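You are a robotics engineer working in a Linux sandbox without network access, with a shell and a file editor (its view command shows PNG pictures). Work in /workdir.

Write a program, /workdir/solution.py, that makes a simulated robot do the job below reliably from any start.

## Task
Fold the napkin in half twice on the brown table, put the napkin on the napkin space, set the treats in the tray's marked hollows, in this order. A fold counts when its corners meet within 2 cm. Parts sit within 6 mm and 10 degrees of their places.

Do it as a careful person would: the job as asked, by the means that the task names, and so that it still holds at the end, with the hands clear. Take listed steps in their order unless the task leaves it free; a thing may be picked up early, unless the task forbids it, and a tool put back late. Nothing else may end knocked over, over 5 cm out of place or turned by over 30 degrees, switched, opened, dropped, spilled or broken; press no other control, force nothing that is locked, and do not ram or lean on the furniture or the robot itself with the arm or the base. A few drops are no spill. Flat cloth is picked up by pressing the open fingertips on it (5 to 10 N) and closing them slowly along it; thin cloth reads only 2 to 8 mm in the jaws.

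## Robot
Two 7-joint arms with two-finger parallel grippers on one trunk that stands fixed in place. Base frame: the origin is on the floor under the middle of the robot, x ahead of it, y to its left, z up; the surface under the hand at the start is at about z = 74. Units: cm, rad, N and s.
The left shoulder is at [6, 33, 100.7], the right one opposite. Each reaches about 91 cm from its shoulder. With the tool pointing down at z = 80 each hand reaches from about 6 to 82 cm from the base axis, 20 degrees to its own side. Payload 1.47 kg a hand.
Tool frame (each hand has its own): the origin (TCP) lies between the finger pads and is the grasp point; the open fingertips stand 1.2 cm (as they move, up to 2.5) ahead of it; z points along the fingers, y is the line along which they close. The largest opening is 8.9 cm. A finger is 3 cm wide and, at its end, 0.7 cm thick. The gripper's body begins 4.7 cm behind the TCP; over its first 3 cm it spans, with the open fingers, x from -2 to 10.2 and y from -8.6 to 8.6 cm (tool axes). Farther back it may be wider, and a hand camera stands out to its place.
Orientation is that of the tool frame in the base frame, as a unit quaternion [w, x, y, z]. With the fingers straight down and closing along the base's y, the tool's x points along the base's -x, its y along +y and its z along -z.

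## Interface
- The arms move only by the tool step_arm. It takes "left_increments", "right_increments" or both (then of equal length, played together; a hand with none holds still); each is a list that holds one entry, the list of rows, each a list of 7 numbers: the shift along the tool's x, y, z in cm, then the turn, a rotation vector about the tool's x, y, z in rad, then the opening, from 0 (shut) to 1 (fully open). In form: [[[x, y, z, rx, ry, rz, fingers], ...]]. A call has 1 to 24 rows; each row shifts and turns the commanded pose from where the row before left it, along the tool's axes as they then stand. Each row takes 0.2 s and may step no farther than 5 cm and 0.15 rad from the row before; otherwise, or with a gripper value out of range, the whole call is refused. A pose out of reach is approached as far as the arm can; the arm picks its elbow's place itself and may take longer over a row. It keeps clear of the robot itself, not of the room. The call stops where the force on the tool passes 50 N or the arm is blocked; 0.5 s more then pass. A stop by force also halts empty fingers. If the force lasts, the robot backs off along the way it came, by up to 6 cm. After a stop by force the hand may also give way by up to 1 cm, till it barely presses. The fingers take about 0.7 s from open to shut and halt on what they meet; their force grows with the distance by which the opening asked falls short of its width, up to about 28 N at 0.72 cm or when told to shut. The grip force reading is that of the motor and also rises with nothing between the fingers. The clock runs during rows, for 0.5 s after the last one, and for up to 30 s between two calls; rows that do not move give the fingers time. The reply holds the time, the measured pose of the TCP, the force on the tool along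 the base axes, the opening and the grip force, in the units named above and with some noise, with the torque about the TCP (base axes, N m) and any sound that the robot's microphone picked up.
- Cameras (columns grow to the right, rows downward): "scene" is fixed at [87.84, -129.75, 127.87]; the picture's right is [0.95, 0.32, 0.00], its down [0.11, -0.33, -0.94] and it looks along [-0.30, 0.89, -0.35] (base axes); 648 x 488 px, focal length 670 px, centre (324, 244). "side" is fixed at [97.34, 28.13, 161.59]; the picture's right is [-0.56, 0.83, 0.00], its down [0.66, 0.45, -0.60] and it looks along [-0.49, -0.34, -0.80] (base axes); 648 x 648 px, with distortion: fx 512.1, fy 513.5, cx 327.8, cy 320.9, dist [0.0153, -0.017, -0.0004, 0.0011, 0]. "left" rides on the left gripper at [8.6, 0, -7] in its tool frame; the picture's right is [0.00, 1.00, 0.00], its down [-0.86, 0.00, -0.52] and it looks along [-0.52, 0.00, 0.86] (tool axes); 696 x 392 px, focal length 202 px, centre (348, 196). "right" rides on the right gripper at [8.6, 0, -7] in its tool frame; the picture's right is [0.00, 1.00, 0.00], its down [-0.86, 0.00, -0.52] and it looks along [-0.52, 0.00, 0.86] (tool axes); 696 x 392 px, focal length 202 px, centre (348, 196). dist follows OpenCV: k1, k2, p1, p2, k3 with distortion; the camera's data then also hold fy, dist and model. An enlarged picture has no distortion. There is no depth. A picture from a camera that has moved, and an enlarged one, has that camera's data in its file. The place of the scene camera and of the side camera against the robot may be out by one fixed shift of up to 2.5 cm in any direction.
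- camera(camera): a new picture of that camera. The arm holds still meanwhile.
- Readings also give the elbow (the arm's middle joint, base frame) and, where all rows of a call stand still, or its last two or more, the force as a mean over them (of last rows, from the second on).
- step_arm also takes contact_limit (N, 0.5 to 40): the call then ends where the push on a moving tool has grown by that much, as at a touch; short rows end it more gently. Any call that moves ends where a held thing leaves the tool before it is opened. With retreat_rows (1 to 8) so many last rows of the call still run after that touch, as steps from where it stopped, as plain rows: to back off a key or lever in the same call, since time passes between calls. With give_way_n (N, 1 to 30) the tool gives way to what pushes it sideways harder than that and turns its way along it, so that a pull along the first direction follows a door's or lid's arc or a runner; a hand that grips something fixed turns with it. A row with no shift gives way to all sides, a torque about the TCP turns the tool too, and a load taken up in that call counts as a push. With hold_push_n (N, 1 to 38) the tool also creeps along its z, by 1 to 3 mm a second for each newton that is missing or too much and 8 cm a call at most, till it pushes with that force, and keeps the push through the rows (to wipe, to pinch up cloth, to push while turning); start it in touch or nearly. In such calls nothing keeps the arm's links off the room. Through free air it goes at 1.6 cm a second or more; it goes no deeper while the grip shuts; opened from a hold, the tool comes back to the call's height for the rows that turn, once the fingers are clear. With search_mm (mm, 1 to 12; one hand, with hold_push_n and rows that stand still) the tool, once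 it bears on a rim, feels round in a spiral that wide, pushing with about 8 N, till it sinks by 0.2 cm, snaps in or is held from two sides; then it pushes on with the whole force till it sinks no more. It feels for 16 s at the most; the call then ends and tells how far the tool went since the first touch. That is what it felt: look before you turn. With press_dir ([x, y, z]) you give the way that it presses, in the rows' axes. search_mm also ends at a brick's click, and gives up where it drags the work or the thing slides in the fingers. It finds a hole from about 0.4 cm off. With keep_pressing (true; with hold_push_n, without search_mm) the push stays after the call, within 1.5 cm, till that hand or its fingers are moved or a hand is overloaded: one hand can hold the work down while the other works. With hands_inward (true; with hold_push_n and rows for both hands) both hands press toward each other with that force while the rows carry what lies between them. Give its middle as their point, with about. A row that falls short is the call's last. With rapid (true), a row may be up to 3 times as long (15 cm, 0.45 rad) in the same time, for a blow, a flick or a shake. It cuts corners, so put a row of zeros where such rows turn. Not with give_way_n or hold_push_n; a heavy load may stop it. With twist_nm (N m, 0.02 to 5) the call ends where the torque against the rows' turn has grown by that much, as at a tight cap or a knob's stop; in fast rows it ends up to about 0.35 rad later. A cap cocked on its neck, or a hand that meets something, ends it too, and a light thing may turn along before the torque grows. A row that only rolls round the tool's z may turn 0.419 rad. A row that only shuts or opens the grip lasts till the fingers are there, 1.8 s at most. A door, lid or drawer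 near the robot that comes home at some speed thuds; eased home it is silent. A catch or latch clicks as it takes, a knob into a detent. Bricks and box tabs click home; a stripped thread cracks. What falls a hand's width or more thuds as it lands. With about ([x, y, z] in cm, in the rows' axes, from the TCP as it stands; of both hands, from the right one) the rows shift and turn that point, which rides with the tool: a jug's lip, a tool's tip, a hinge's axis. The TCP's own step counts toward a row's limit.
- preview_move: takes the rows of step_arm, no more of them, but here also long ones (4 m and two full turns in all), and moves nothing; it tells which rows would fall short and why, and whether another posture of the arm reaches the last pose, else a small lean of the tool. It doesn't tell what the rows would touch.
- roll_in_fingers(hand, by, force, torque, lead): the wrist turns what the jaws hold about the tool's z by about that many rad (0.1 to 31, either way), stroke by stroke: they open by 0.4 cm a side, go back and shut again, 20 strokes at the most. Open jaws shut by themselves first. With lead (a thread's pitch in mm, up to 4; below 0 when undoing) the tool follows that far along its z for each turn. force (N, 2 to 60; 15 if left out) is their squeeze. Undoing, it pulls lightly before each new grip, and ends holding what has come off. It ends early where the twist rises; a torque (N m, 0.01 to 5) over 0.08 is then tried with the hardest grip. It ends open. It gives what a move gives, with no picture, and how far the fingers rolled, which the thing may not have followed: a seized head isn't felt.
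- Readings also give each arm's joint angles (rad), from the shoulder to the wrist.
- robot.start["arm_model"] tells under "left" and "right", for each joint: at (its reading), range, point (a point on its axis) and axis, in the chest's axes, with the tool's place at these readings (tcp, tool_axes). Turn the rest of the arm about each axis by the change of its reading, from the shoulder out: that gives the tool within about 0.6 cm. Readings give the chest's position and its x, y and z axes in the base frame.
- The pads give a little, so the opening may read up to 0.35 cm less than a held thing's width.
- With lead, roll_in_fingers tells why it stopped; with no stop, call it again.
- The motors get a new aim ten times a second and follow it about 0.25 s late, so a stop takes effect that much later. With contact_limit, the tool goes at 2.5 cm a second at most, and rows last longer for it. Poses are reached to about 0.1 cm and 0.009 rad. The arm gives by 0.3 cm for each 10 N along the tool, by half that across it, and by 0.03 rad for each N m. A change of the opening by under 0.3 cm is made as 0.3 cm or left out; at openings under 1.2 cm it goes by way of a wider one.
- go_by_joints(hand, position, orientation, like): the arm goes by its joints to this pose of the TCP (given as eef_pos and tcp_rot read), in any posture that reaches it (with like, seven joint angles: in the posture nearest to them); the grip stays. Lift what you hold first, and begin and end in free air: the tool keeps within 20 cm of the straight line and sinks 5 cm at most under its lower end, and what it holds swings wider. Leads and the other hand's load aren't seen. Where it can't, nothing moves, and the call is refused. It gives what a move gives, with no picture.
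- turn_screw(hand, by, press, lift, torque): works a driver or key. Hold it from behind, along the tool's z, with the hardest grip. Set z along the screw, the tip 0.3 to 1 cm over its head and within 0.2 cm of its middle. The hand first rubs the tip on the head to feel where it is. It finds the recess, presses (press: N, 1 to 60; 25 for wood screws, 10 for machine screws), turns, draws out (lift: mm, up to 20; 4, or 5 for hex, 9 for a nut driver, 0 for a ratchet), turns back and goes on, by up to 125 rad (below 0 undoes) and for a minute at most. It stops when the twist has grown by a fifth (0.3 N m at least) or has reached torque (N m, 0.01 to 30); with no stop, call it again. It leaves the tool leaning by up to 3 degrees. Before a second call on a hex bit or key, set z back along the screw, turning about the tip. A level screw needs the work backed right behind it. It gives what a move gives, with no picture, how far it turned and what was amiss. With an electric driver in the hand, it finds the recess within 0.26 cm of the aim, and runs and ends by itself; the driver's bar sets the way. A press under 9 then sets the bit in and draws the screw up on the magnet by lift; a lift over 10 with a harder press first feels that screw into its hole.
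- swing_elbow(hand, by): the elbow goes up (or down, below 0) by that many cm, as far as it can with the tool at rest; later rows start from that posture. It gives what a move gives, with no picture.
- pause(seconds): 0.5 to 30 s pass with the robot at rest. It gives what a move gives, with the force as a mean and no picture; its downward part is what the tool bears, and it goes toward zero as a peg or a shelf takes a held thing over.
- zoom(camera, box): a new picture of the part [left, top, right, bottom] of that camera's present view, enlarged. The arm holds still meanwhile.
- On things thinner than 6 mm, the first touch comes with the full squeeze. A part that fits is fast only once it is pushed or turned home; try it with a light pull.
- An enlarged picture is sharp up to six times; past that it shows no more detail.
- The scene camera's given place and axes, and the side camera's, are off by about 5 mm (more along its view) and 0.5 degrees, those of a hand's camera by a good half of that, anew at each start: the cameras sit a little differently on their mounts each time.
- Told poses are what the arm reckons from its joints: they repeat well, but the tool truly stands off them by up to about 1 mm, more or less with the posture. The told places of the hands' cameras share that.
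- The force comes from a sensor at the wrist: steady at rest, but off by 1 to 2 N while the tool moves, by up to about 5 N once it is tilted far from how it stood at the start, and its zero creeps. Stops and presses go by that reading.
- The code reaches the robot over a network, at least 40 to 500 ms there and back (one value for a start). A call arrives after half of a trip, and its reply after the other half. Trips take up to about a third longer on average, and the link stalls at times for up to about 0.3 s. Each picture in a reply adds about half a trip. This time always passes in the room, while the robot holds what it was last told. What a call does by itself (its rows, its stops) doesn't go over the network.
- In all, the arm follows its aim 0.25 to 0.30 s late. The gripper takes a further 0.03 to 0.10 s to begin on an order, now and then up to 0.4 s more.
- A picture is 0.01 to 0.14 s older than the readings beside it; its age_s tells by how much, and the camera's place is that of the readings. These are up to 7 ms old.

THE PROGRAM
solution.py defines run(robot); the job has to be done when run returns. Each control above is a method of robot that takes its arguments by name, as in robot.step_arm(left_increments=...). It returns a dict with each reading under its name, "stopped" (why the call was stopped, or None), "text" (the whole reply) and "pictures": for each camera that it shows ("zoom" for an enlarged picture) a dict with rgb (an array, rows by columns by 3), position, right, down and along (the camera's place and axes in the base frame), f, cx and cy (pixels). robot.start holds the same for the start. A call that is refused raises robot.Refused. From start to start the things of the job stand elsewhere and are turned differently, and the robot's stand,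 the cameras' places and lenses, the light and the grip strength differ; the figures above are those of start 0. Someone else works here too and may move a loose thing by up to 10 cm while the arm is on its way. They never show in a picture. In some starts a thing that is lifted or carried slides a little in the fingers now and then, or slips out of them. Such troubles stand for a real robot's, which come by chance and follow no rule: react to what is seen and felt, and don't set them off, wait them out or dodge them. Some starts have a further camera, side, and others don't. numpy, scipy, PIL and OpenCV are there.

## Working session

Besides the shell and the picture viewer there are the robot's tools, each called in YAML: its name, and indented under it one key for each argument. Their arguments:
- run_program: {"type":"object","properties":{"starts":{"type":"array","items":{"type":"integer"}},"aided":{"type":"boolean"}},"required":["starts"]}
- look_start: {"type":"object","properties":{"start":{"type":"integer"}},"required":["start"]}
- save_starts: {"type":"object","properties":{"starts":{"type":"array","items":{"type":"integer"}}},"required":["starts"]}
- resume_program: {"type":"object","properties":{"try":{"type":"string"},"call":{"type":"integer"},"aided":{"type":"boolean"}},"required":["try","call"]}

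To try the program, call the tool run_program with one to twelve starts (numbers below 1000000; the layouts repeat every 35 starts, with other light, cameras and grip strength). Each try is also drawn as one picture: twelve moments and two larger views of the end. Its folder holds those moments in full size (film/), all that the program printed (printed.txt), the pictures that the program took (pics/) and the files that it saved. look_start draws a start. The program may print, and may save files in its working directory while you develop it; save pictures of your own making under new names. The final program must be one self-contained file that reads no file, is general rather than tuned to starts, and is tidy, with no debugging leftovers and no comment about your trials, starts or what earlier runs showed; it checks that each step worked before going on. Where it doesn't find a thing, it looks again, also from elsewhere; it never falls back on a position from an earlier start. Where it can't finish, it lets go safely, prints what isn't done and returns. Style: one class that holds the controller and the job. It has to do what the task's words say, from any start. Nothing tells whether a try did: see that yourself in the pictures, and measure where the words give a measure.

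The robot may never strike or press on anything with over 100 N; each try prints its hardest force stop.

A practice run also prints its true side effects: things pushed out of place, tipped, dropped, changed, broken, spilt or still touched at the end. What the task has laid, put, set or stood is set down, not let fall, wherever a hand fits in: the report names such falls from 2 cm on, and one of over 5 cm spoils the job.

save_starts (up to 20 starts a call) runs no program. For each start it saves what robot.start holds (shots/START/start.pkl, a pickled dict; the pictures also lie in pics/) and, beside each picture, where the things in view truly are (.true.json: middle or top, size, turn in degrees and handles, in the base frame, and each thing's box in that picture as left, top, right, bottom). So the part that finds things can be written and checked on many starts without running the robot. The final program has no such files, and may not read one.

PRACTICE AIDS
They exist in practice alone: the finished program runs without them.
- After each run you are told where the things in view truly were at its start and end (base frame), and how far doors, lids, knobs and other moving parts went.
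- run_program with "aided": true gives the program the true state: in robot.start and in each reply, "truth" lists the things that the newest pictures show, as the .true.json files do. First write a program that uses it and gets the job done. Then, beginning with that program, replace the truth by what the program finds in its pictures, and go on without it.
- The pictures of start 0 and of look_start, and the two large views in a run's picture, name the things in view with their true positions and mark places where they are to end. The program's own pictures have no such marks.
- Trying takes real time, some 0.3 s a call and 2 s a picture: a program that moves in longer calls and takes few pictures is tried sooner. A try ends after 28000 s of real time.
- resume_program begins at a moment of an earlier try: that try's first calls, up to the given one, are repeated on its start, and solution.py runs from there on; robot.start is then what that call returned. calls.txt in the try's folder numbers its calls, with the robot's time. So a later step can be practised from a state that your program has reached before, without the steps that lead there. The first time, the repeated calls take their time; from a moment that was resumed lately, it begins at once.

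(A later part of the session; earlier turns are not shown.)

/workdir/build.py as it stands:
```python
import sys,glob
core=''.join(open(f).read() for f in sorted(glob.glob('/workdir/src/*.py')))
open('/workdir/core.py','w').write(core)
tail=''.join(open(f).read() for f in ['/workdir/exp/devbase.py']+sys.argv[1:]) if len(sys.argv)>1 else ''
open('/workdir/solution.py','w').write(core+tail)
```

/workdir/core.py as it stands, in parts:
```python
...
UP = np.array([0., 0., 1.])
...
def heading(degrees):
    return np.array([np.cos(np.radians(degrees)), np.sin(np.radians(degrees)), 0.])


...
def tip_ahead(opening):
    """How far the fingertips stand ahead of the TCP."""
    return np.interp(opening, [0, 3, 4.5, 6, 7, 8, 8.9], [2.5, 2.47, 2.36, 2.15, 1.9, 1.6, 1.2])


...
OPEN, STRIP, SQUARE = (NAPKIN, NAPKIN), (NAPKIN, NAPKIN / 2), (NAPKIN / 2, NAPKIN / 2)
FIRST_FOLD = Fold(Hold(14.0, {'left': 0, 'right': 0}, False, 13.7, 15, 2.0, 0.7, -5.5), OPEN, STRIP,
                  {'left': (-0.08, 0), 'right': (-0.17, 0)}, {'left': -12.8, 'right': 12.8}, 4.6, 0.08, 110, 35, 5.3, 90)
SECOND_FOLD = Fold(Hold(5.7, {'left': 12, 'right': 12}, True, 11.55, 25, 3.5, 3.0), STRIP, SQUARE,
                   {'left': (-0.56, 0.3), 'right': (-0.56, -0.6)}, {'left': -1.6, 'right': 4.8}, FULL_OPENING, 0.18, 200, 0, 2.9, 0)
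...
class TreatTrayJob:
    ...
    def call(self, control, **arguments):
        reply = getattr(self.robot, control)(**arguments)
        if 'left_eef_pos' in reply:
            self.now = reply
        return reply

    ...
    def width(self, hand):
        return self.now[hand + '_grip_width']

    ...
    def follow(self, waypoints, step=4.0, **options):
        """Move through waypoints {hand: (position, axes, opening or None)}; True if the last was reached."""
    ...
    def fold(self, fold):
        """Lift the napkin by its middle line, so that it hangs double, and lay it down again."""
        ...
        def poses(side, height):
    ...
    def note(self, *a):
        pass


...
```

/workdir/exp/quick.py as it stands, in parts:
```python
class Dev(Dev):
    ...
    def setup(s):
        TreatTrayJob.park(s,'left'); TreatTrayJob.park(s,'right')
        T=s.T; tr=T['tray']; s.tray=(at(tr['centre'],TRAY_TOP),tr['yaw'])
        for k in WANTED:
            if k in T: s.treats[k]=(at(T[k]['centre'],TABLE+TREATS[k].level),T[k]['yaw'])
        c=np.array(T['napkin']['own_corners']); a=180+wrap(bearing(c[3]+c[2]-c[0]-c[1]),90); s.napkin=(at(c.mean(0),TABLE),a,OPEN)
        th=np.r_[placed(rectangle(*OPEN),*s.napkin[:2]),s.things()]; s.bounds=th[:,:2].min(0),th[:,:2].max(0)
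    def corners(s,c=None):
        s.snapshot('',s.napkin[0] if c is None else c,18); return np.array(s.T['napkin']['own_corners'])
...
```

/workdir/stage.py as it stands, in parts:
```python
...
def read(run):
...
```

```bash
cd /workdir && cat runs/048_start1016/log.txt | cut -c1-220 | head -70; ls runs/048_start1016/pics | head -60; cat exp/job.py exp/devbase.py
```

```text
0|0 VAR 1
4|10 napkin (32.00 32.00) 0.89 [60.28 21.93 74.  ] 179
24|48 tray 0.98 None
26|53 plan 4.04 [ 51.49  24.58 100.6   14.65] 112
31|65 napkin (32.00 32.00) 0.60 [59.97 21.26 74.  ] 179
31|65 mark left ([60.11 33.92 74.  ] [-0.39 -0.81  0.  ])
32|65 napkin (32.00 32.00) 0.63 [60.24 21.77 74.  ] 179
32|65 mark right ([60.05  9.07 74.  ] [-0.01 -0.05  0.  ])
34|74 pinch ((left 0.16) (right 0.16))
44|98 napkin (32.00 16.00) 0.86 [52.61 19.35 74.  ] 190.60
44|98 stray 0.00
44|98 expected-off [-0.14  0.05] 0.00
45|98 CLOTH strip gap 0.30 along [-15.9  16.   15.8 -16. ] across [7.6 7.9 8.  7.8] z [74.  74.  74.1 74.1] top 75.50 open 0.49 ctr [0.  0.6 0.2] at [52.61 19.35 74.  ] 190.60
45|98 plan 0.02 [ 42.46  11.96 200.72  -0.35] 108
50|111 napkin (32.00 16.00) 0.78 [52.57 19.02 74.  ] 190.60
50|111 mark left ([52.37 20.36 74.  ] [ 0.05 -0.56  0.  ])
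51|111 napkin (32.00 16.00) 0.82 [52.55 19.61 74.  ] 190.60
51|111 mark right ([53.49 14.69 74.  ] [-0.01  0.06  0.  ])
53|125 pinch ((left 0.24) (right 0.19))
54|130 SHORT {'left': array([-0.2,  0. , -0.5]), 'right': array([ 0. , -0.2, -0.6])} time_s: 129.5 | left_eef_pos: [57.77, 23.45, 89.55] | left_tcp_rot: [0.206, 0.571, 0.786, 0.116] | left_ft_force: [-0.1, -0.8, 0.0] | l
63|150 napkin (16.00 16.00) 0.71 [44.59 13.26 74.  ] 200.72
63|150 stray 0.00
63|150 expected-off [ 0.45 -0.46] 0.00
64|150 CLOTH square gap 1.27 along [-8.3 -8.9 -8.3 -7.9] across [7.4 8.  8.6 8. ] z [74.1 74.  74.  74.4] top 76.30 open 0.23 ctr [-1.2  0.8  0.4] at [44.59 13.26 74.  ] 200.72
66|156 tray 0.99 ([ 0.04 -0.04  0.  ] -0.01)
68|159 napkin (16.00 16.00) 0.71 [44.63 13.14 74.  ] 202.72
68|159 stray 0.00
68|159 expected-off [0.   0.13] 2.00
69|159 CLOTH square gap 1.27 along [-8.1 -8.7 -8.  -7.6] across [7.5 8.2 8.8 8.1] z [74.1 74.  74.  74.4] top 76.30 open 0.23 ctr [-1.2  0.7  0.4] at [44.63 13.14 74.  ] 202.72
69|159 transfer ((18.16 264.27 92.90) (19.16 264.27 92.90) (26.98 174.27 100.40) (23.51 174.27 100.40) (7.07 354.27 89.00) (2.34 354.27 89.00) (4.18 84.27 92.70) (5.18 84.27 92.70))
73|173 scoop 0.19
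81|195 napkin (16.00 16.00) 0.70 [ 49.68 -19.88  75.  ] 352.27
81|195 stray 0.00
81|195 expected-off [ 1.03 -0.62] -2.00
82|195 CLOTH tray gap 2.93 along [-8.3 -7.4 -5.9 -7.6] across [7.3 8.2 8.7 7.7] z [76.4 76.8 75.5 76.9] top 76.90 open 0.21 ctr [-1.3  0.7  0.3] at [ 49.68 -19.88  75.  ] 352.27
82|195 landed [-0.23  0.13] dir 352.27 top 76.90
89|209 again carrot ((0.94 [ 0.02 -0.07  0.  ]))
94|222 tray 0.86 ([ 0.07 -0.01  0.  ] 0.02)
96|229 down carrot -0.15 2.35
101|237 tray 0.99 ([-0.04 -0.01  0.  ] -0.02)
101|237 sits carrot ([0.   0.14 0.  ] -0.55)
108|248 again pie ((1.00 [0.01 0.03 0.  ]))
112|259 tray 0.75 ([-0.   -0.04  0.  ] -0.09)
114|266 down pie -0.08 5.21
119|275 tray 0.94 ([0.01 0.06 0.  ] 0.08)
119|275 sits pie ([-0.02 -0.09  0.  ] 42.91)
119|275 sits carrot ([-0.    0.13  0.  ] -0.67)
126|287 stem apple 0 0.24 0.00 0.00
130|294 again apple ((1.00 [-0.21 -0.01  0.  ]) (1.00 [-0.22 -0.01  0.  ]))
135|309 tray 0.70 ([0.06 0.05 0.  ] 0.05)
137|316 down apple -0.16 5.32
142|325 tray 0.95 ([-0.05 -0.06  0.  ] -0.06)
142|325 sits apple ([-0.01 -0.11  0.  ] 5.76)
142|325 sits carrot ([-0.01  0.12  0.  ] -0.67)
142|325 sits pie ([-0.02 -0.1   0.  ] 43.07)
145|329 stem apple 0 0.25 0.00 0.00
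153|339 stem orange 0 0.25 0.00 0.00
157|344 again orange ((1.00 [-0.2   0.05  0.  ]) (1.00 [-0.18  0.05  0.  ]) (1.00 [-0.2   0.04  0.  ]))
161|355 tray 0.60 ([0.16 0.   0.  ] -0.18)
163|362 down orange 0.04 5.24
168|370 tray 0.96 ([-0.17  0.02  0.  ] 0.18)
168|370 sits orange ([ 0.22 -0.09  0.  ] 5.75)
168|370 sits pie ([-0.02 -0.11  0.  ] 43.11)
168|370 sits carrot ([-0.    0.12  0.  ] -0.60)
168|370 sits apple ([-0.02 -0.12  0.  ] 5.75)
171|374 stem orange 0 0.25 0.00 0.00
179|385 again milk ((0.94 [0.11 0.05 0.  ]) (0.92 [0.09 0.05 0.  ]))
184|401 tray 0.44 ([ -1.16 -11.7    0.  ] -0.11)
186|403 tray 0.59 ([0.03 0.   0.  ] -0.07)
188|410 down milk -0.04 4.75
000_left.json
000_left.png
000_right.json
000_right.png
000_scene.json
000_scene.png
000_side.json
000_side.png
005_zoom.json
005_zoom.png
008_zoom.json
008_zoom.png
010_zoom.json
010_zoom.png
013_zoom.json
013_zoom.png
015_zoom.json
015_zoom.png
021_zoom.json
021_zoom.png
023_zoom.json
023_zoom.png
026_zoom.json
026_zoom.png
028_zoom.json
028_zoom.png
031_zoom.json
031_zoom.png
034_zoom.json
034_zoom.png
041_zoom.json
041_zoom.png
042_zoom.json
042_zoom.png
059_zoom.json
059_zoom.png
060_zoom.json
060_zoom.png
067_zoom.json
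067_zoom.png
068_zoom.json
068_zoom.png
083_zoom.json
083_zoom.png
084_zoom.json
084_zoom.png
087_zoom.json
087_zoom.png
089_zoom.json
089_zoom.png
090_zoom.json
090_zoom.png
106_zoom.json
106_zoom.png
107_zoom.json
107_zoom.png
109_zoom.json
109_zoom.png
111_zoom.json
111_zoom.png
class Dev(Dev):
    def lead(s,hold,steps): TreatTrayJob.lead(s,hold,steps)
    def move_napkin(s):
        super().move_napkin(); d=s.napkin[1]; t=s.T['napkin']
        s.note('landed',(np.array(t['centre'])-placed(NAPKIN_SPACE,*s.tray))@np.c_[heading(d),heading(d+90)],'dir',d,'top',t['top_z'])
@guarded
def run(j):
    j.note('VAR',j.start_no%35)
    try: j.work()
    finally:
        j.cloth('end',13); j.snapshot('end',j.tray[0],24); print(*getattr(j,'gaps',[]),j.report_treats(),'real %.0f'%(time.time()-j.t0))

import pickle,time,traceback,os,re
np.set_printoptions(precision=2,suppress=True,linewidth=200,legacy='1.25')
def fmt(x):
    if isinstance(x,(float,np.floating)): return '%.2f'%x
    if isinstance(x,(tuple,list)): return '('+' '.join(map(fmt,x))+')'
    return str(x).replace('\n',' | ')
TN=dict(milk='small milk bottle',pie='mince pie',orange='small orange',apple='small apple',carrot='carrot',tray='wooden treat tray',napkin='napkin')
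class Dev(TreatTrayJob):
    def __init__(s,robot):
        super().__init__(robot); s.T={}; s.t0=time.time(); s.sheet=[]; s.start_no=int(re.search(r'start(\d+)',os.getcwd()).group(1)); s.eat(robot.start); s.n=0
    def eat(s,r):
        for t in r.get('truth') or []:
            k={v:k for k,v in TN.items()}.get(t['name'])
            if k: s.T[k]=t
    def note(s,*a):
        with open('log.txt','a') as f: print('%d|%.0f'%(s.n,s.now['time_s']),*map(fmt,a),file=f)
    def call(s,c,**k):
        s.n+=1
        try: r=super().call(c,**k)
        except s.robot.Refused as e: s.note('REFUSED',c,str(e)[:200]); raise
        s.eat(r)
        if r.get('stopped') and 'contact_limit' not in k: s.note('STOPPED',c,r['stopped'],r['text'][:200])
        if c=='zoom' and k['camera'] in HANDS:
            with open('cams.txt','a') as f: print(s.n,k['camera'],*s.mount[k['camera']],file=f)
        return r
    def follow(s,w,*a,**k):
        ok=super().follow(w,*a,**k)
        if not ok and not s.now['stopped']: s.note('SHORT',{h:(s.pose(h)[0]-w[-1][h][0]).round(1) for h in w[-1]},s.now['text'][:200])
        return ok
    def snapshot(s,tag,c,rad=24,cam='scene'):
        P=s.robot.start['pictures'][cam]; H,W=P['rgb'].shape[:2]
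        v=np.array(c,float)-P['position']; z=v@P['along']; u=P['cx']+P['f']*(v@P['right'])/z; w=P['cy']+P['f']*(v@P['down'])/z
        a=P['f']*rad/z; b=a*.75
        r=s.call('zoom',camera=cam,box=[int(np.clip(u-a,0,W-20)),int(np.clip(w-b,0,H-20)),int(np.clip(u+a,20,W)),int(np.clip(w+b,20,H))])
        im=cv2.resize(r['pictures']['zoom']['rgb'][...,::-1],(400,300),interpolation=cv2.INTER_AREA)
        cv2.putText(im,tag,(4,16),0,.55,(255,255,0),2); s.sheet.append(im)
        ims=s.sheet+[im*0]*(-len(s.sheet)%4)
        cv2.imwrite('sheet.png',np.vstack([np.hstack(ims[i:i+4]) for i in range(0,len(ims),4)]))
    def report_treats(s):
        out=[]
        if 'tray' not in s.T: return ''
        for n in WANTED:
            t=s.T[n]; h=placed(TREATS[n].hollow,np.array(s.T['tray']['centre']),s.tray[1])
            out.append('%s %.2f z%.1f t%s'%(n[:3],apart(t['centre'],h),t['centre'][2],t['tilt']))
        return ' '.join(out)
def guarded(f):
    def run(robot):
        j=Dev(robot)
        try: f(j)
        except Exception as e:
            j.note(traceback.format_exc()); print('EXC',repr(e)[:100])
    return run
class Dev(Dev):
    def cloth(s,tag,rad=16,c=None):
        m,a,size=s.napkin; s.snapshot(tag,m if c is None else c,rad)
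        t=s.T.get('napkin')
        if not t: return
        c=np.array(t['own_corners']); B=np.c_[heading(a),heading(a+90),UP]; k=(c-m)@B
        if size==STRIP: s.gap=max(np.linalg.norm(c[0]-c[3]),np.linalg.norm(c[1]-c[2]))
        else: s.gap=max(np.linalg.norm(p-q) for p in c for q in c)
        s.note('CLOTH',tag,'gap',s.gap,'along',k[:,0].round(1),'across',k[:,1].round(1),'z',c[:,2],'top',t['top_z'],'open',t['lies_open'],'ctr',((np.array(t['centre'])-m)@B).round(1),'at',m,a)
        s.gaps=getattr(s,'gaps',[])+['%s %.1f'%(tag,s.gap)]
    def see_napkin(s):
        before=s.napkin
        try: return super().see_napkin()
        finally:
            s.note('expected-off',(s.napkin[0]-before[0])@np.c_[heading(before[1]),heading(before[1]+90)],s.napkin[1]-before[1])
            s.cloth({OPEN:'open',STRIP:'strip',SQUARE:'square' if s.napkin[0][2]<74.5 else 'tray'}[s.napkin[2]],20 if s.napkin[2]!=SQUARE else 13)
    def lead(s,hold,steps):
        super().lead(hold,steps); s.note('led',[s.width(h) for h in hold.splay],'real %.0f'%(time.time()-s.t0))
        if len(steps)==10:
            s.snapshot('hang',steps[-1][0]-7*UP,18); t=s.T.get('napkin'); a=steps[-1][1]
            if t: s.note('HANG',((np.array(t['own_corners'])-steps[-1][0])@np.c_[heading(a),heading(a+90),UP]).T.round(1).tolist())
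    def pinch(s,poses,opening):
        super().pinch(poses,opening); s.ws=getattr(s,'ws',[])+[s.width(h) for h in poses]
```

View /workdir/runs/048_start1016/sheet.png

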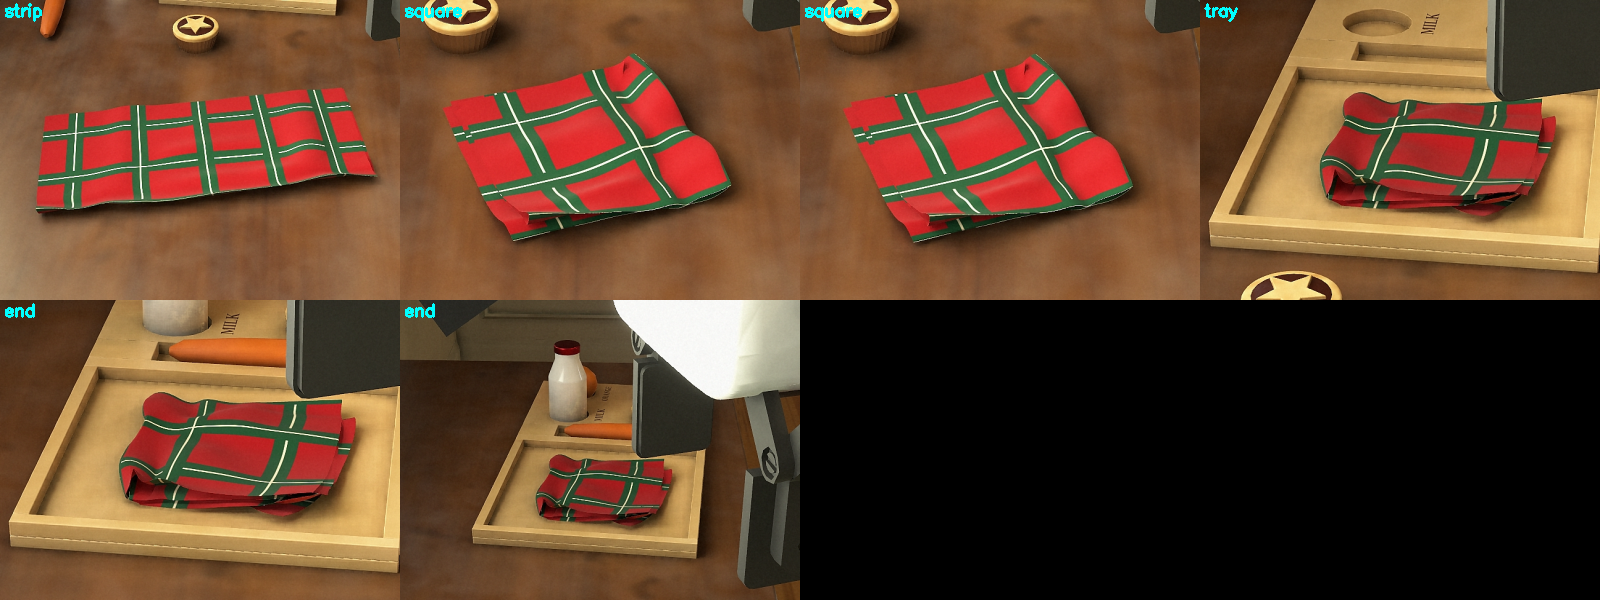

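```bash
cd /workdir && python - <<'E'
import cv2,numpy as np,glob
ims=[]
for r,pats in (('048_start1016',None),('048_start1025',None)):
    import re
    t=open(f'runs/{r}/log.txt').read()
    print(re.findall(r'(\d+)\|\d+ napkin \(16.00 16',t))
    print([l for l in open(f'runs/{r}/calls.txt').read().split('\n') if 'zoom' in l][12:26])
E
grep -E "CLOTH|plan|pinch|scoop|transfer|mark|landed|SHORT" runs/048_start1025/log.txt | cut -c1-230; cat exp/quick.py exp/c2.py
```

```text
['63', '68', '81']
['32 66.2 s zoom', '44 98.5 s zoom', '45 100.5 s zoom', '50 111.8 s zoom', '51 112.4 s zoom', '63 150.6 s zoom', '64 152.5 s zoom', '66 156.0 s zoom', '68 159.6 s zoom', '69 161.5 s zoom', '81 195.5 s zoom', '82 197.5 s zoom', '84 200.5 s zoom', '86 203.7 s zoom']
['64', '69', '82']
['32 59.1 s zoom', '45 94.4 s zoom', '46 96.2 s zoom', '51 106.4 s zoom', '52 106.7 s zoom', '64 136.2 s zoom', '65 137.9 s zoom', '67 139.9 s zoom', '69 142.8 s zoom', '70 144.4 s zoom', '82 176.2 s zoom', '83 177.7 s zoom', '85 180.2 s zoom', '87 183.9 s zoom']
26|48 plan 0.59 [ 51.21  23.13 116.57  33.56] 180
31|59 mark left ([58.91 39.71 74.  ] [ 0.05 -0.01  0.  ])
32|59 mark right ([57.28 14.89 74.  ] [-0.24  0.74  0.  ])
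34|70 pinch ((left 0.16) (right 0.16))
36|77 SHORT {'left': array([-0.1, -0. , -0.4]), 'right': array([-0.1,  0.1, -0.6])} time_s: 77.0 | left_eef_pos: [71.0, 13.76, 91.74] | left_tcp_rot: [0.126, 0.974, 0.184, 0.035] | left_ft_force: [0.1, 0.3, -0.2] | left_mean force
46|94 CLOTH strip gap 0.42 along [-15.9  15.9  15.6 -15.9] across [7.9 8.  7.7 8. ] z [74.  74.  74.1 74. ] top 75.60 open 0.50 ctr [-0.   0.6  0.2] at [53.41 18.34 74.  ] 206.57
46|94 plan 0.04 [ 43.    12.06 201.28  -1.25] 83
51|106 mark left ([53.   19.28 74.  ] [ 0.3 -0.5  0. ])
52|106 mark right ([55.61 13.95 74.  ] [ 0.04 -0.1   0.  ])
54|114 pinch ((left 0.23) (right 0.23))
55|118 SHORT {'left': array([-0.1,  0.1, -0.5]), 'right': array([-0.1, -0.2, -0.7])} time_s: 118.1 | left_eef_pos: [58.23, 23.76, 89.58] | left_tcp_rot: [0.205, 0.566, 0.789, 0.118] | left_ft_force: [0.8, -0.9, -0.4] | left_torque
65|136 CLOTH square gap 1.77 along [-8.9 -9.  -7.9 -7.3] across [7.4 8.  8.6 8.2] z [74.1 74.  74.  74.2] top 77.30 open 0.23 ctr [-1.3  0.7  0.5] at [45.04 13.29 74.  ] 203.28
70|143 CLOTH square gap 1.77 along [-8.5 -8.6 -7.4 -6.9] across [7.7 8.3 8.8 8.4] z [74.1 74.  74.  74.2] top 77.30 open 0.23 ctr [-1.1  0.8  0.5] at [45.2  13.32 74.  ] 205.28
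70|143 transfer ((15.47 261.10 92.90) (16.47 261.10 92.90) (15.36 171.10 100.40) (15.03 171.10 100.40) (0.46 351.10 89.00) (1.46 351.10 89.00) (4.24 81.10 92.70) (5.24 81.10 92.70))
74|155 scoop 0.20
83|176 CLOTH tray gap 2.05 along [-9.  -8.6 -8.  -7.4] across [6.7 7.2 7.6 7.9] z [74.8 74.8 74.9 75.3] top 76.80 open 0.22 ctr [-1.2  0.8  0.3] at [ 51.98 -21.28  75.  ] 343.10
83|176 landed [0.2 0.6] dir 343.10 top 76.80
197|369 CLOTH end gap 2.03 along [-8.9 -8.6 -8.  -7.2] across [7.  7.3 7.8 8. ] z [74.8 74.8 74.9 75.3] top 76.60 open 0.22 ctr [-1.2  0.8  0.3] at [ 51.98 -21.28  75.  ] 343.10
class Dev(Dev):
    """cloth steps on the truth, for experiments"""
    shift1={'left':0,'right':0}; shift2={'left':(0,0),'right':(0,0)}
    def setup(s):
        TreatTrayJob.park(s,'left'); TreatTrayJob.park(s,'right')
        T=s.T; tr=T['tray']; s.tray=(at(tr['centre'],TRAY_TOP),tr['yaw'])
        for k in WANTED:
            if k in T: s.treats[k]=(at(T[k]['centre'],TABLE+TREATS[k].level),T[k]['yaw'])
        c=np.array(T['napkin']['own_corners']); a=180+wrap(bearing(c[3]+c[2]-c[0]-c[1]),90); s.napkin=(at(c.mean(0),TABLE),a,OPEN)
        th=np.r_[placed(rectangle(*OPEN),*s.napkin[:2]),s.things()]; s.bounds=th[:,:2].min(0),th[:,:2].max(0)
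    def corners(s,c=None):
        s.snapshot('',s.napkin[0] if c is None else c,18); return np.array(s.T['napkin']['own_corners'])
    def view_tray(s): pass
    def see_napkin(s):
        m,a,size=s.napkin; c=s.corners()
        if size==STRIP: a+=wrap(bearing(c[2]-c[3])-a); m=at(placed((.1,-7.85),(c[2]+c[3])/2,a),m[2])
        if size==SQUARE: m=at(placed((1,-.65),np.array(s.T['napkin']['centre']),a),m[2])
        s.napkin=m,a,size; snap=s.snapshot; s.snapshot=lambda *a:0
        s.cloth({OPEN:'open',STRIP:'strip',SQUARE:'square' if m[2]<74.5 else 'tray'}[size]); s.snapshot=snap
        return m,a
    def park(s,h):
        if s.napkin[2]==SQUARE: super().park(h)
    def aim(s,fold,hands):
        hold,(middle,toward,_)=fold.hold,s.napkin
        hover=s.reaching(hold._replace(half=max(hold.half,11)),middle+13*UP,toward,0,fold.opening)
        if len(hands)==1: return super().aim(fold,hands)
        if fold.size==STRIP:
            s.follow([{h:(s.pose(h)[0]+6*UP+(8 if h=='left' else -8)*heading(90),s.pose(h)[1],None) for h in HANDS}])
        for h in HANDS: s.travel(h,*hover[h])
        return {h:s.reaching(hold,placed(np.add(fold.offsets[h],s.shift2[h] if fold.size==STRIP else (s.shift1[h],0)),middle,toward),toward)[h] for h in HANDS}
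    def offs(s,tag,tip,a):
        c=s.corners(tip-6*heading(a)); k=(c-at(tip,74))@np.c_[heading(a),heading(a+90),UP]
        s.note('OFF',tag,'gap',max(np.linalg.norm(p-q) for p in c for q in c),'along',k[:,0].round(1),'across',k[:,1].round(1),'z',k[:,2].round(1))
class Dev(Dev):
    def park(s,h):
        if s.napkin[2]==SQUARE: TreatTrayJob.park(s,h)
    def lead(s,hold,steps):
        TreatTrayJob.lead(s,hold,steps)
        if len(hold.splay)==1: s.offs('p',*steps[-1][:2])
    def move_napkin(s):
        super().move_napkin(); d=s.napkin[1]; t=s.T['napkin']
        s.note('landed',(np.array(t['centre'])-placed(NAPKIN_SPACE,*s.tray))@np.c_[heading(d),heading(d+90)],'dir',d,'yaw',t.get('yaw'),'tray',np.array(s.T['tray']['centre'])-s.tray[0])
@guarded
def run(j):
    j.note('VAR',j.start_no%35); j.setup(); j.fold(FIRST_FOLD); j.fold(SECOND_FOLD); j.move_napkin(); print(*j.gaps)
```

View /workdir/runs/048_start1025/sheet.png

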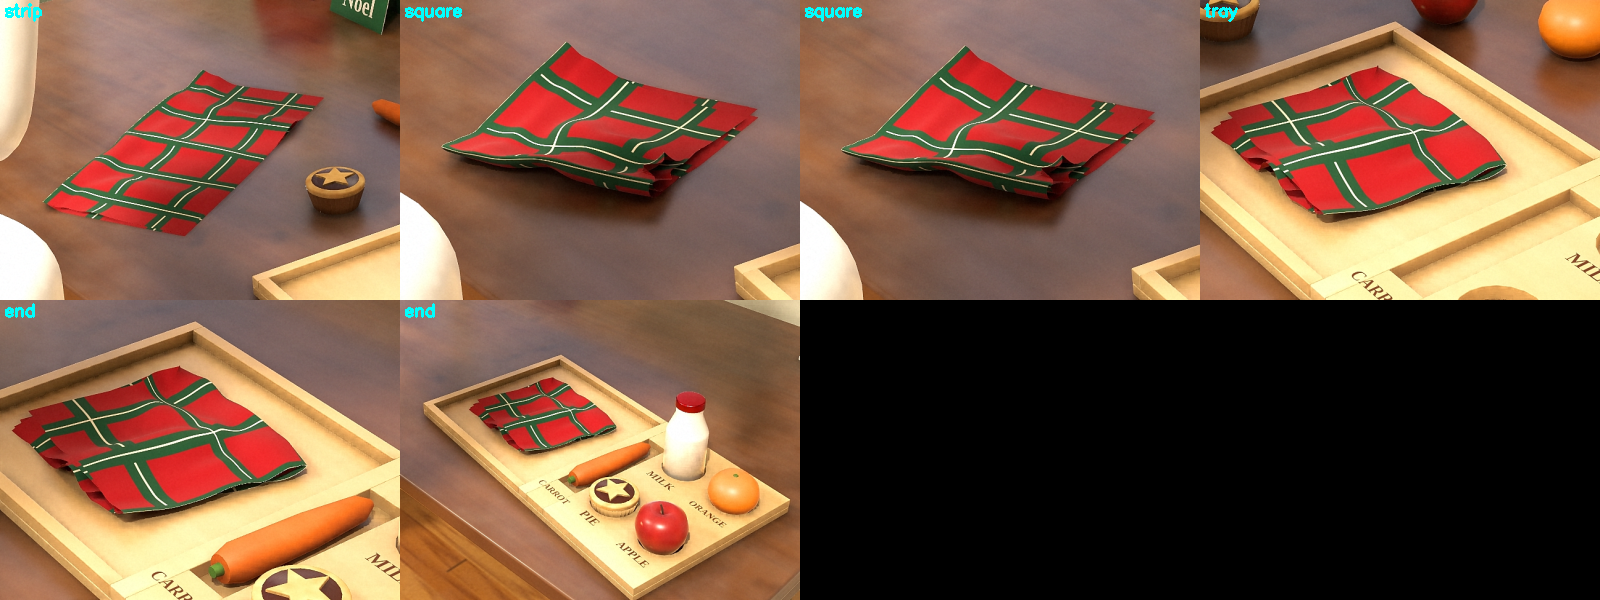

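```bash
cd /workdir
cat > tab.py <<'E'
import sys,glob,re,numpy as np
np.set_printoptions(precision=1,suppress=True,linewidth=200,floatmode='fixed')
for p in sys.argv[1:]:
  for r in sorted(glob.glob(f'runs/{p}_*')):
    t=open(r+'/log.txt').read()
    g=lambda k:re.findall(r'CLOTH %s gap ([\d.]+) along \[(.*?)\] across \[(.*?)\].*top ([\d.]+).*ctr \[(.*?)\] at \[(.*?)\] ([-\d.]+)'%k,t)
    st,sq,tr=g('strip'),g('square'),g('tray')
    if not sq: continue
    pin=re.findall(r'pinch (.*)',t); pl=re.findall(r'plan ([\d.]+) \[(.*?)\]',t); n=int(r.split('start')[1])
    al,ac=np.array(sq[0][1].split(),float),np.array(sq[0][2].split(),float); ta=(al+ac)/2**.5; ta-=ta.mean()
    ld=re.findall(r'landed \[(.*?)\]',t)
    print(p,'L%-2d'%(n%35),'strip@',np.array(st[0][5].split(),float)[:2].round(),'%3.0f'%float(st[0][6]),'w',' '.join(re.findall(r'[\d.]+',' '.join(pin[1:]))),'dir2 %3.0f'%float(pl[-1][1].split()[2]),'sq',sq[0][0],'top',sq[0][3][:4],'tang',ta,'tray',tr and tr[0][0],tr and tr[0][4], ld)
E
python tab.py 042 043 044 048
```

```text
042 L0  strip@ [52.0 11.0] 201 w 0.19 0.19 dir2 200 sq 0.97 top 75.7 tang [-0.6  0.3  0.2  0.1] tray 1.83 -1.   0.7  0.3 ['-0.19  0.25']
042 L4  strip@ [48.0 13.0] 197 w 0.25 0.22 dir2 200 sq 0.64 top 76.5 tang [-0.2  0.3  0.1 -0.2] tray 1.40 -1.   0.6  0.3 ['0.45 0.3 ']
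042 L7  strip@ [51.0 12.0] 204 w 0.24 0.24 dir2 200 sq 1.48 top 76.3 tang [ 0.2 -0.7 -0.3  0.8] tray 1.35 -1.   0.6  0.2 ['0.64 0.05']
042 L9  strip@ [47.0  6.0] 200 w 0.23 0.21 dir2 200 sq 1.03 top 76.5 tang [ 0.2 -0.6  0.2  0.2] tray 1.01 -1.   0.6  0.5 ['0.45 0.3 ']
042 L17 strip@ [51.0 10.0] 200 w 0.25 0.20 dir2 200 sq 0.95 top 75.6 tang [-0.4  0.4  0.0 -0.0] tray 1.21 -1.   0.6  0.2 ['0.15 0.16']
042 L19 strip@ [51.0  8.0] 201 w 0.24 0.20 dir2 200 sq 1.39 top 76.2 tang [-0.2 -0.1 -0.4  0.7] tray 1.69 -1.   0.6  0.2 ['0.05 0.06']
042 L0  strip@ [52.0 12.0] 199 w 0.23 0.21 dir2 200 sq 0.80 top 76.3 tang [-0.3  0.2  0.0  0.0] tray 1.12 -1.   0.7  0.2 [' 0.44 -0.21']
042 L4  strip@ [49.0 14.0] 199 w 0.23 0.19 dir2 200 sq 0.92 top 76.8 tang [-0.4 -0.2  0.5  0.1] tray 2.06 -1.   0.6  0.4 ['0.05 0.2 ']
042 L7  strip@ [51.0 12.0] 203 w 0.23 0.19 dir2 200 sq 0.92 top 75.9 tang [-0.3 -0.2  0.3  0.2] tray 1.30 -1.   0.7  0.4 ['0.56 0.45']
042 L9  strip@ [47.0  6.0] 199 w 0.23 0.20 dir2 200 sq 0.85 top 75.9 tang [-0.5  0.3  0.3 -0.1] tray 2.44 -1.   0.6  0.4 ['0.15 0.4 ']
042 L17 strip@ [51.0 10.0] 202 w 0.25 0.25 dir2 200 sq 0.71 top 75.3 tang [-0.2 -0.2  0.5 -0.0] tray 1.14 -1.   0.6  0.2 ['-0.06 -0.24']
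042 L19 strip@ [51.0  8.0] 200 w 0.24 0.21 dir2 200 sq 0.81 top 76.1 tang [-0.3  0.2  0.0  0.1] tray 1.43 -1.   0.6  0.3 ['0.35 0.15']
043 L0  strip@ [52.0 11.0] 200 w 0.24 0.20 dir2 200 sq 1.00 top 76.0 tang [-0.1 -0.3 -0.1  0.6] tray 1.41 -1.   0.7  0.5 ['0.12 0.07']
043 L7  strip@ [52.0 12.0] 203 w 0.29 0.20 dir2 200 sq 1.03 top 76.6 tang [-0.1 -0.5  0.4  0.2] tray 1.45 -1.   0.7  0.5 ['0.66 0.34']
043 L17 strip@ [51.0 11.0] 201 w 0.24 0.19 dir2 200 sq 1.17 top 76.2 tang [-0.3 -0.4  0.4  0.3] tray 0.90 -1.   0.6  0.4 ['0.55 0.15']
043 L0  strip@ [52.0 12.0] 199 w 0.20 0.20 dir2 200 sq 2.07 top 76.7 tang [ 0.1 -1.1  0.1  0.9] tray 1.93 -1.   0.7  0.7 ['0.41 0.29']
043 L7  strip@ [52.0 12.0] 203 w 0.24 0.24 dir2 200 sq 1.48 top 76.2 tang [ 0.4 -0.8 -0.2  0.6] tray 1.36 -1.   0.6  0.5 ['0.24 0.07']
043 L17 strip@ [51.0 10.0] 201 w 0.20 0.20 dir2 200 sq 0.37 top 76.1 tang [-0.1  0.1  0.1 -0.1] tray 1.36 -1.   0.6  0.3 ['-0.05  0.16']
043 L0  strip@ [52.0 12.0] 199 w 0.28 0.20 dir2 200 sq 1.80 top 76.4 tang [-0.3 -0.4 -0.4  1.1] tray 2.88 -1.   0.7  0.3 ['-0.1   0.36']
043 L7  strip@ [51.0 13.0] 203 w 0.19 0.19 dir2 200 sq 1.91 top 76.8 tang [-0.6 -0.0 -0.1  0.7] tray 2.18 -1.   0.6  0.4 [' 0.03 -0.22']
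043 L17 strip@ [51.0 11.0] 203 w 0.19 0.19 dir2 200 sq 1.98 top 76.8 tang [ 0.3  0.1 -0.3 -0.1] tray 1.93 -1.   0.6  0.3 ['0.45 0.05']
043 L0  strip@ [51.0 12.0] 201 w 0.26 0.19 dir2 200 sq 2.89 top 77.7 tang [ 1.0 -0.6 -0.2 -0.2] tray 2.76 -1.   0.7  0.3 ['0.3  0.38']
043 L7  strip@ [51.0 12.0] 203 w 0.25 0.20 dir2 200 sq 2.45 top 76.4 tang [-0.5 -0.7  0.7  0.5] tray 2.45 -1.   0.6  0.3 ['0.34 0.06']
043 L17 strip@ [50.0 11.0] 201 w 0.23 0.21 dir2 200 sq 2.46 top 76.3 tang [-1.4  0.5  0.9 -0.1] tray 2.75 -1.   0.6  0.2 ['0.15 0.16']
044 L1  strip@ [53.0 25.0] 198 w 0.24 0.20 dir2 200 sq 2.09 top 76.7 tang [-0.5 -0.7  0.2  1.0] tray 1.57 -1.   0.6  0.5 ['0.01 0.3 ']
044 L2  strip@ [47.0 24.0] 201 w 0.23 0.21 dir2 192 sq 0.93 top 76.2 tang [-0.3  0.0  0.3 -0.0] tray 1.24 -1.   0.6  0.3 ['0.07 0.24']
044 L3  strip@ [50.0 16.0] 201 w 0.23 0.20 dir2 200 sq 1.57 top 76.1 tang [-0.1 -0.8  0.2  0.7] tray 1.71 -1.   0.6  0.4 ['-0.05 -0.12']
044 L6  strip@ [48.0 22.0] 201 w 0.25 0.20 dir2 201 sq 1.30 top 77.2 tang [-0.5 -0.3  0.7  0.2] tray 1.66 -1.   0.6  0.4 [' 0.12 -0.17']
044 L10 strip@ [54.0 17.0] 202 w 0.20 0.20 dir2 200 sq 1.66 top 77.1 tang [-0.8 -0.1  0.3  0.6] tray 1.79 -1.   0.7  0.4 [' 0.12 -0.32']
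044 L11 strip@ [53.0 19.0] 203 w 0.23 0.20 dir2 200 sq 0.55 top 77.6 tang [-0.1 -0.1  0.3 -0.1] tray 0.61 -1.   0.7  0.2 ['-0.32  0.06']
044 L13 strip@ [48.0 11.0] 199 w 0.24 0.24 dir2 200 sq 0.97 top 76.3 tang [-0.3 -0.3  0.1  0.4] tray 0.95 -1.   0.6  0.3 [' 0.15 -0.2 ']
044 L15 strip@ [46.0  6.0] 200 w 0.25 0.22 dir2 198 sq 1.43 top 76.1 tang [-0.4 -0.4 -0.2  1.0] tray 1.87 -1.   0.7  0.4 ['-0.21  0.04']
044 L18 strip@ [49.0 26.0] 209 w 0.24 0.24 dir2 200 sq 0.73 top 76.5 tang [ 0.3 -0.4  0.1 -0.0] tray 1.27 -1.   0.7  0.6 ['-0.5  -0.16']
044 L1  strip@ [54.0 25.0] 199 w 0.23 0.20 dir2 200 sq 1.70 top 76.5 tang [ 0.2 -0.9 -0.1  0.8] tray 1.22 -1.   0.6  0.4 ['-0.27  0.07']
044 L6  strip@ [48.0 22.0] 200 w 0.20 0.20 dir2 200 sq 1.32 top 76.6 tang [-0.2 -0.3  0.3  0.2] tray 1.56 -1.   0.6  0.2 ['-0.19 -0.25']
044 L10 strip@ [54.0 17.0] 203 w 0.18 0.18 dir2 200 sq 1.99 top 77.1 tang [ 0.0 -1.0  0.2  0.9] tray 2.28 -1.   0.7  0.4 [' 0.32 -0.29']
048 L0  strip@ [52.0 11.0] 201 w 0.23 0.19 dir2 200 sq 0.90 top 76.8 tang [-0.0 -0.2  0.1  0.1] tray 1.35 -1.2  0.8  0.3 ['0.8  0.14']
048 L1  strip@ [53.0 19.0] 191 w 0.24 0.19 dir2 201 sq 1.27 top 76.3 tang [-0.4 -0.4  0.5  0.3] tray 2.93 -1.3  0.7  0.3 ['-0.23  0.13']
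048 L2  strip@ [48.0 23.0] 201 w 0.24 0.20 dir2 189 sq 1.77 top 76.0 tang [ 0.4 -0.9 -0.4  0.9] tray 1.14 -1.   0.5  0.1 ['-0.37 -0.06']
048 L3  strip@ [49.0 17.0] 200 w 0.22 0.22 dir2 200 sq 1.00 top 76.6 tang [-0.1 -0.3 -0.1  0.5] tray 1.56 -0.9  0.5  0.5 ['-0.58 -0.18']
048 L4  strip@ [49.0 14.0] 199 w 0.24 0.24 dir2 200 sq 0.85 top 76.2 tang [ 0.4 -0.5 -0.2  0.3] tray 1.12 -0.8  0.6  0.1 ['0.06 0.36']
048 L5  strip@ [57.0 20.0] 204 w 0.24 0.24 dir2 197 sq 1.19 top 77.4 tang [-0.1 -0.2  0.5 -0.2] tray 1.67 -1.1  1.3  0.3 ['-0.41  0.06']
048 L6  strip@ [49.0 23.0] 205 w 0.23 0.23 dir2 201 sq 0.88 top 76.7 tang [-0.5  0.3 -0.2  0.4] tray 1.27 -1.1  0.8  0.3 [' 0.42 -0.28']
048 L7  strip@ [51.0 12.0] 203 w 0.25 0.20 dir2 200 sq 1.21 top 76.3 tang [ 0.2 -0.6  0.5 -0.0] tray 1.33 -0.9  1.2  0.4 [' 0.   -0.14']
048 L8  strip@ [50.0 25.0] 211 w 0.24 0.19 dir2 201 sq 1.35 top 76.6 tang [ 0.2 -0.6 -0.2  0.7] tray 1.14 -1.1  0.8  0.3 [' 0.05 -0.02']
048 L10 strip@ [53.0 18.0] 207 w 0.23 0.23 dir2 201 sq 1.77 top 77.3 tang [-0.9 -0.5  0.7  0.8] tray 2.05 -1.2  0.8  0.3 ['0.2 0.6']
048 L11 strip@ [52.0 19.0] 206 w 0.24 0.21 dir2 200 sq 1.22 top 76.4 tang [ 0.1 -0.6  0.6  0.0] tray 0.65 -1.   0.9  0.3 [' 0.53 -0.01']
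048 L12 strip@ [50.0 29.0] 202 w 0.24 0.20 dir2 179 sq 1.61 top 76.5 tang [-0.3 -0.0 -0.6  0.9] tray 1.25 -1.1  0.5  0.3 [' 0.06 -0.12']
```

```bash
cd /workdir && cat > exp/p2.py <<'E'
VARS={0:('p14',14,.8),1:('slow',7,.3)}
class Dev(Dev):
    def park(s,h): pass
    def lead(s,hold,steps): TreatTrayJob.lead(s,hold,steps)
    def pinch(self, poses, opening):
        if self.napkin[2]==OPEN: return super().pinch(poses,opening)
        _,push,rate=self.var
        m,a,_=self.napkin; B=np.c_[heading(a),heading(a+90)]; c0=np.array(self.T['napkin']['own_corners'])
        sunk = tip_ahead(0) - tip_ahead(opening) - 0.9
        self.follow([{hand: (position + sunk * axes[:, 2] + z * UP, axes, opening)
                      for hand, (position, axes, _) in poses.items()} for z in (5, 0)])
        shares = list(np.r_[np.ones(3), np.linspace(1, 0, int(opening/rate) + 4), 0, 0])
        while shares:
            rows = {hand + '_increments': [[[0] * 6 + [float(share)] for share in shares[:24]]] for hand in poses}
            r=self.call('step_arm', hold_push_n=push, **rows)
            shares=shares[24:] if not r['stopped'] else [x for x in shares if x*opening<max(self.width(h) for h in poses)-.3]
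        self.opening.update(dict.fromkeys(poses, 0.))
        self.note('pinch', [(hand, self.width(hand)) for hand in poses])
        d=(self.corners()-c0)@B; self.note('DRAW',(d[:,0]*[1,-1,-1,1]).round(2),d[:,1].round(2))
@guarded
def run(j):
    j.var=VARS[j.start_no//35%len(VARS)]
    j.note('VAR',j.var[0]); j.setup(); j.fold(FIRST_FOLD); j.fold(SECOND_FOLD); print(*j.gaps)
E
python build.py exp/quick.py exp/p2.py && python -c "
print([35*k+l for k in (30,31) for l in (0,4,7,9,17,19)])"
```

```text
[1050, 1054, 1057, 1059, 1067, 1069, 1085, 1089, 1092, 1094, 1102, 1104]
```

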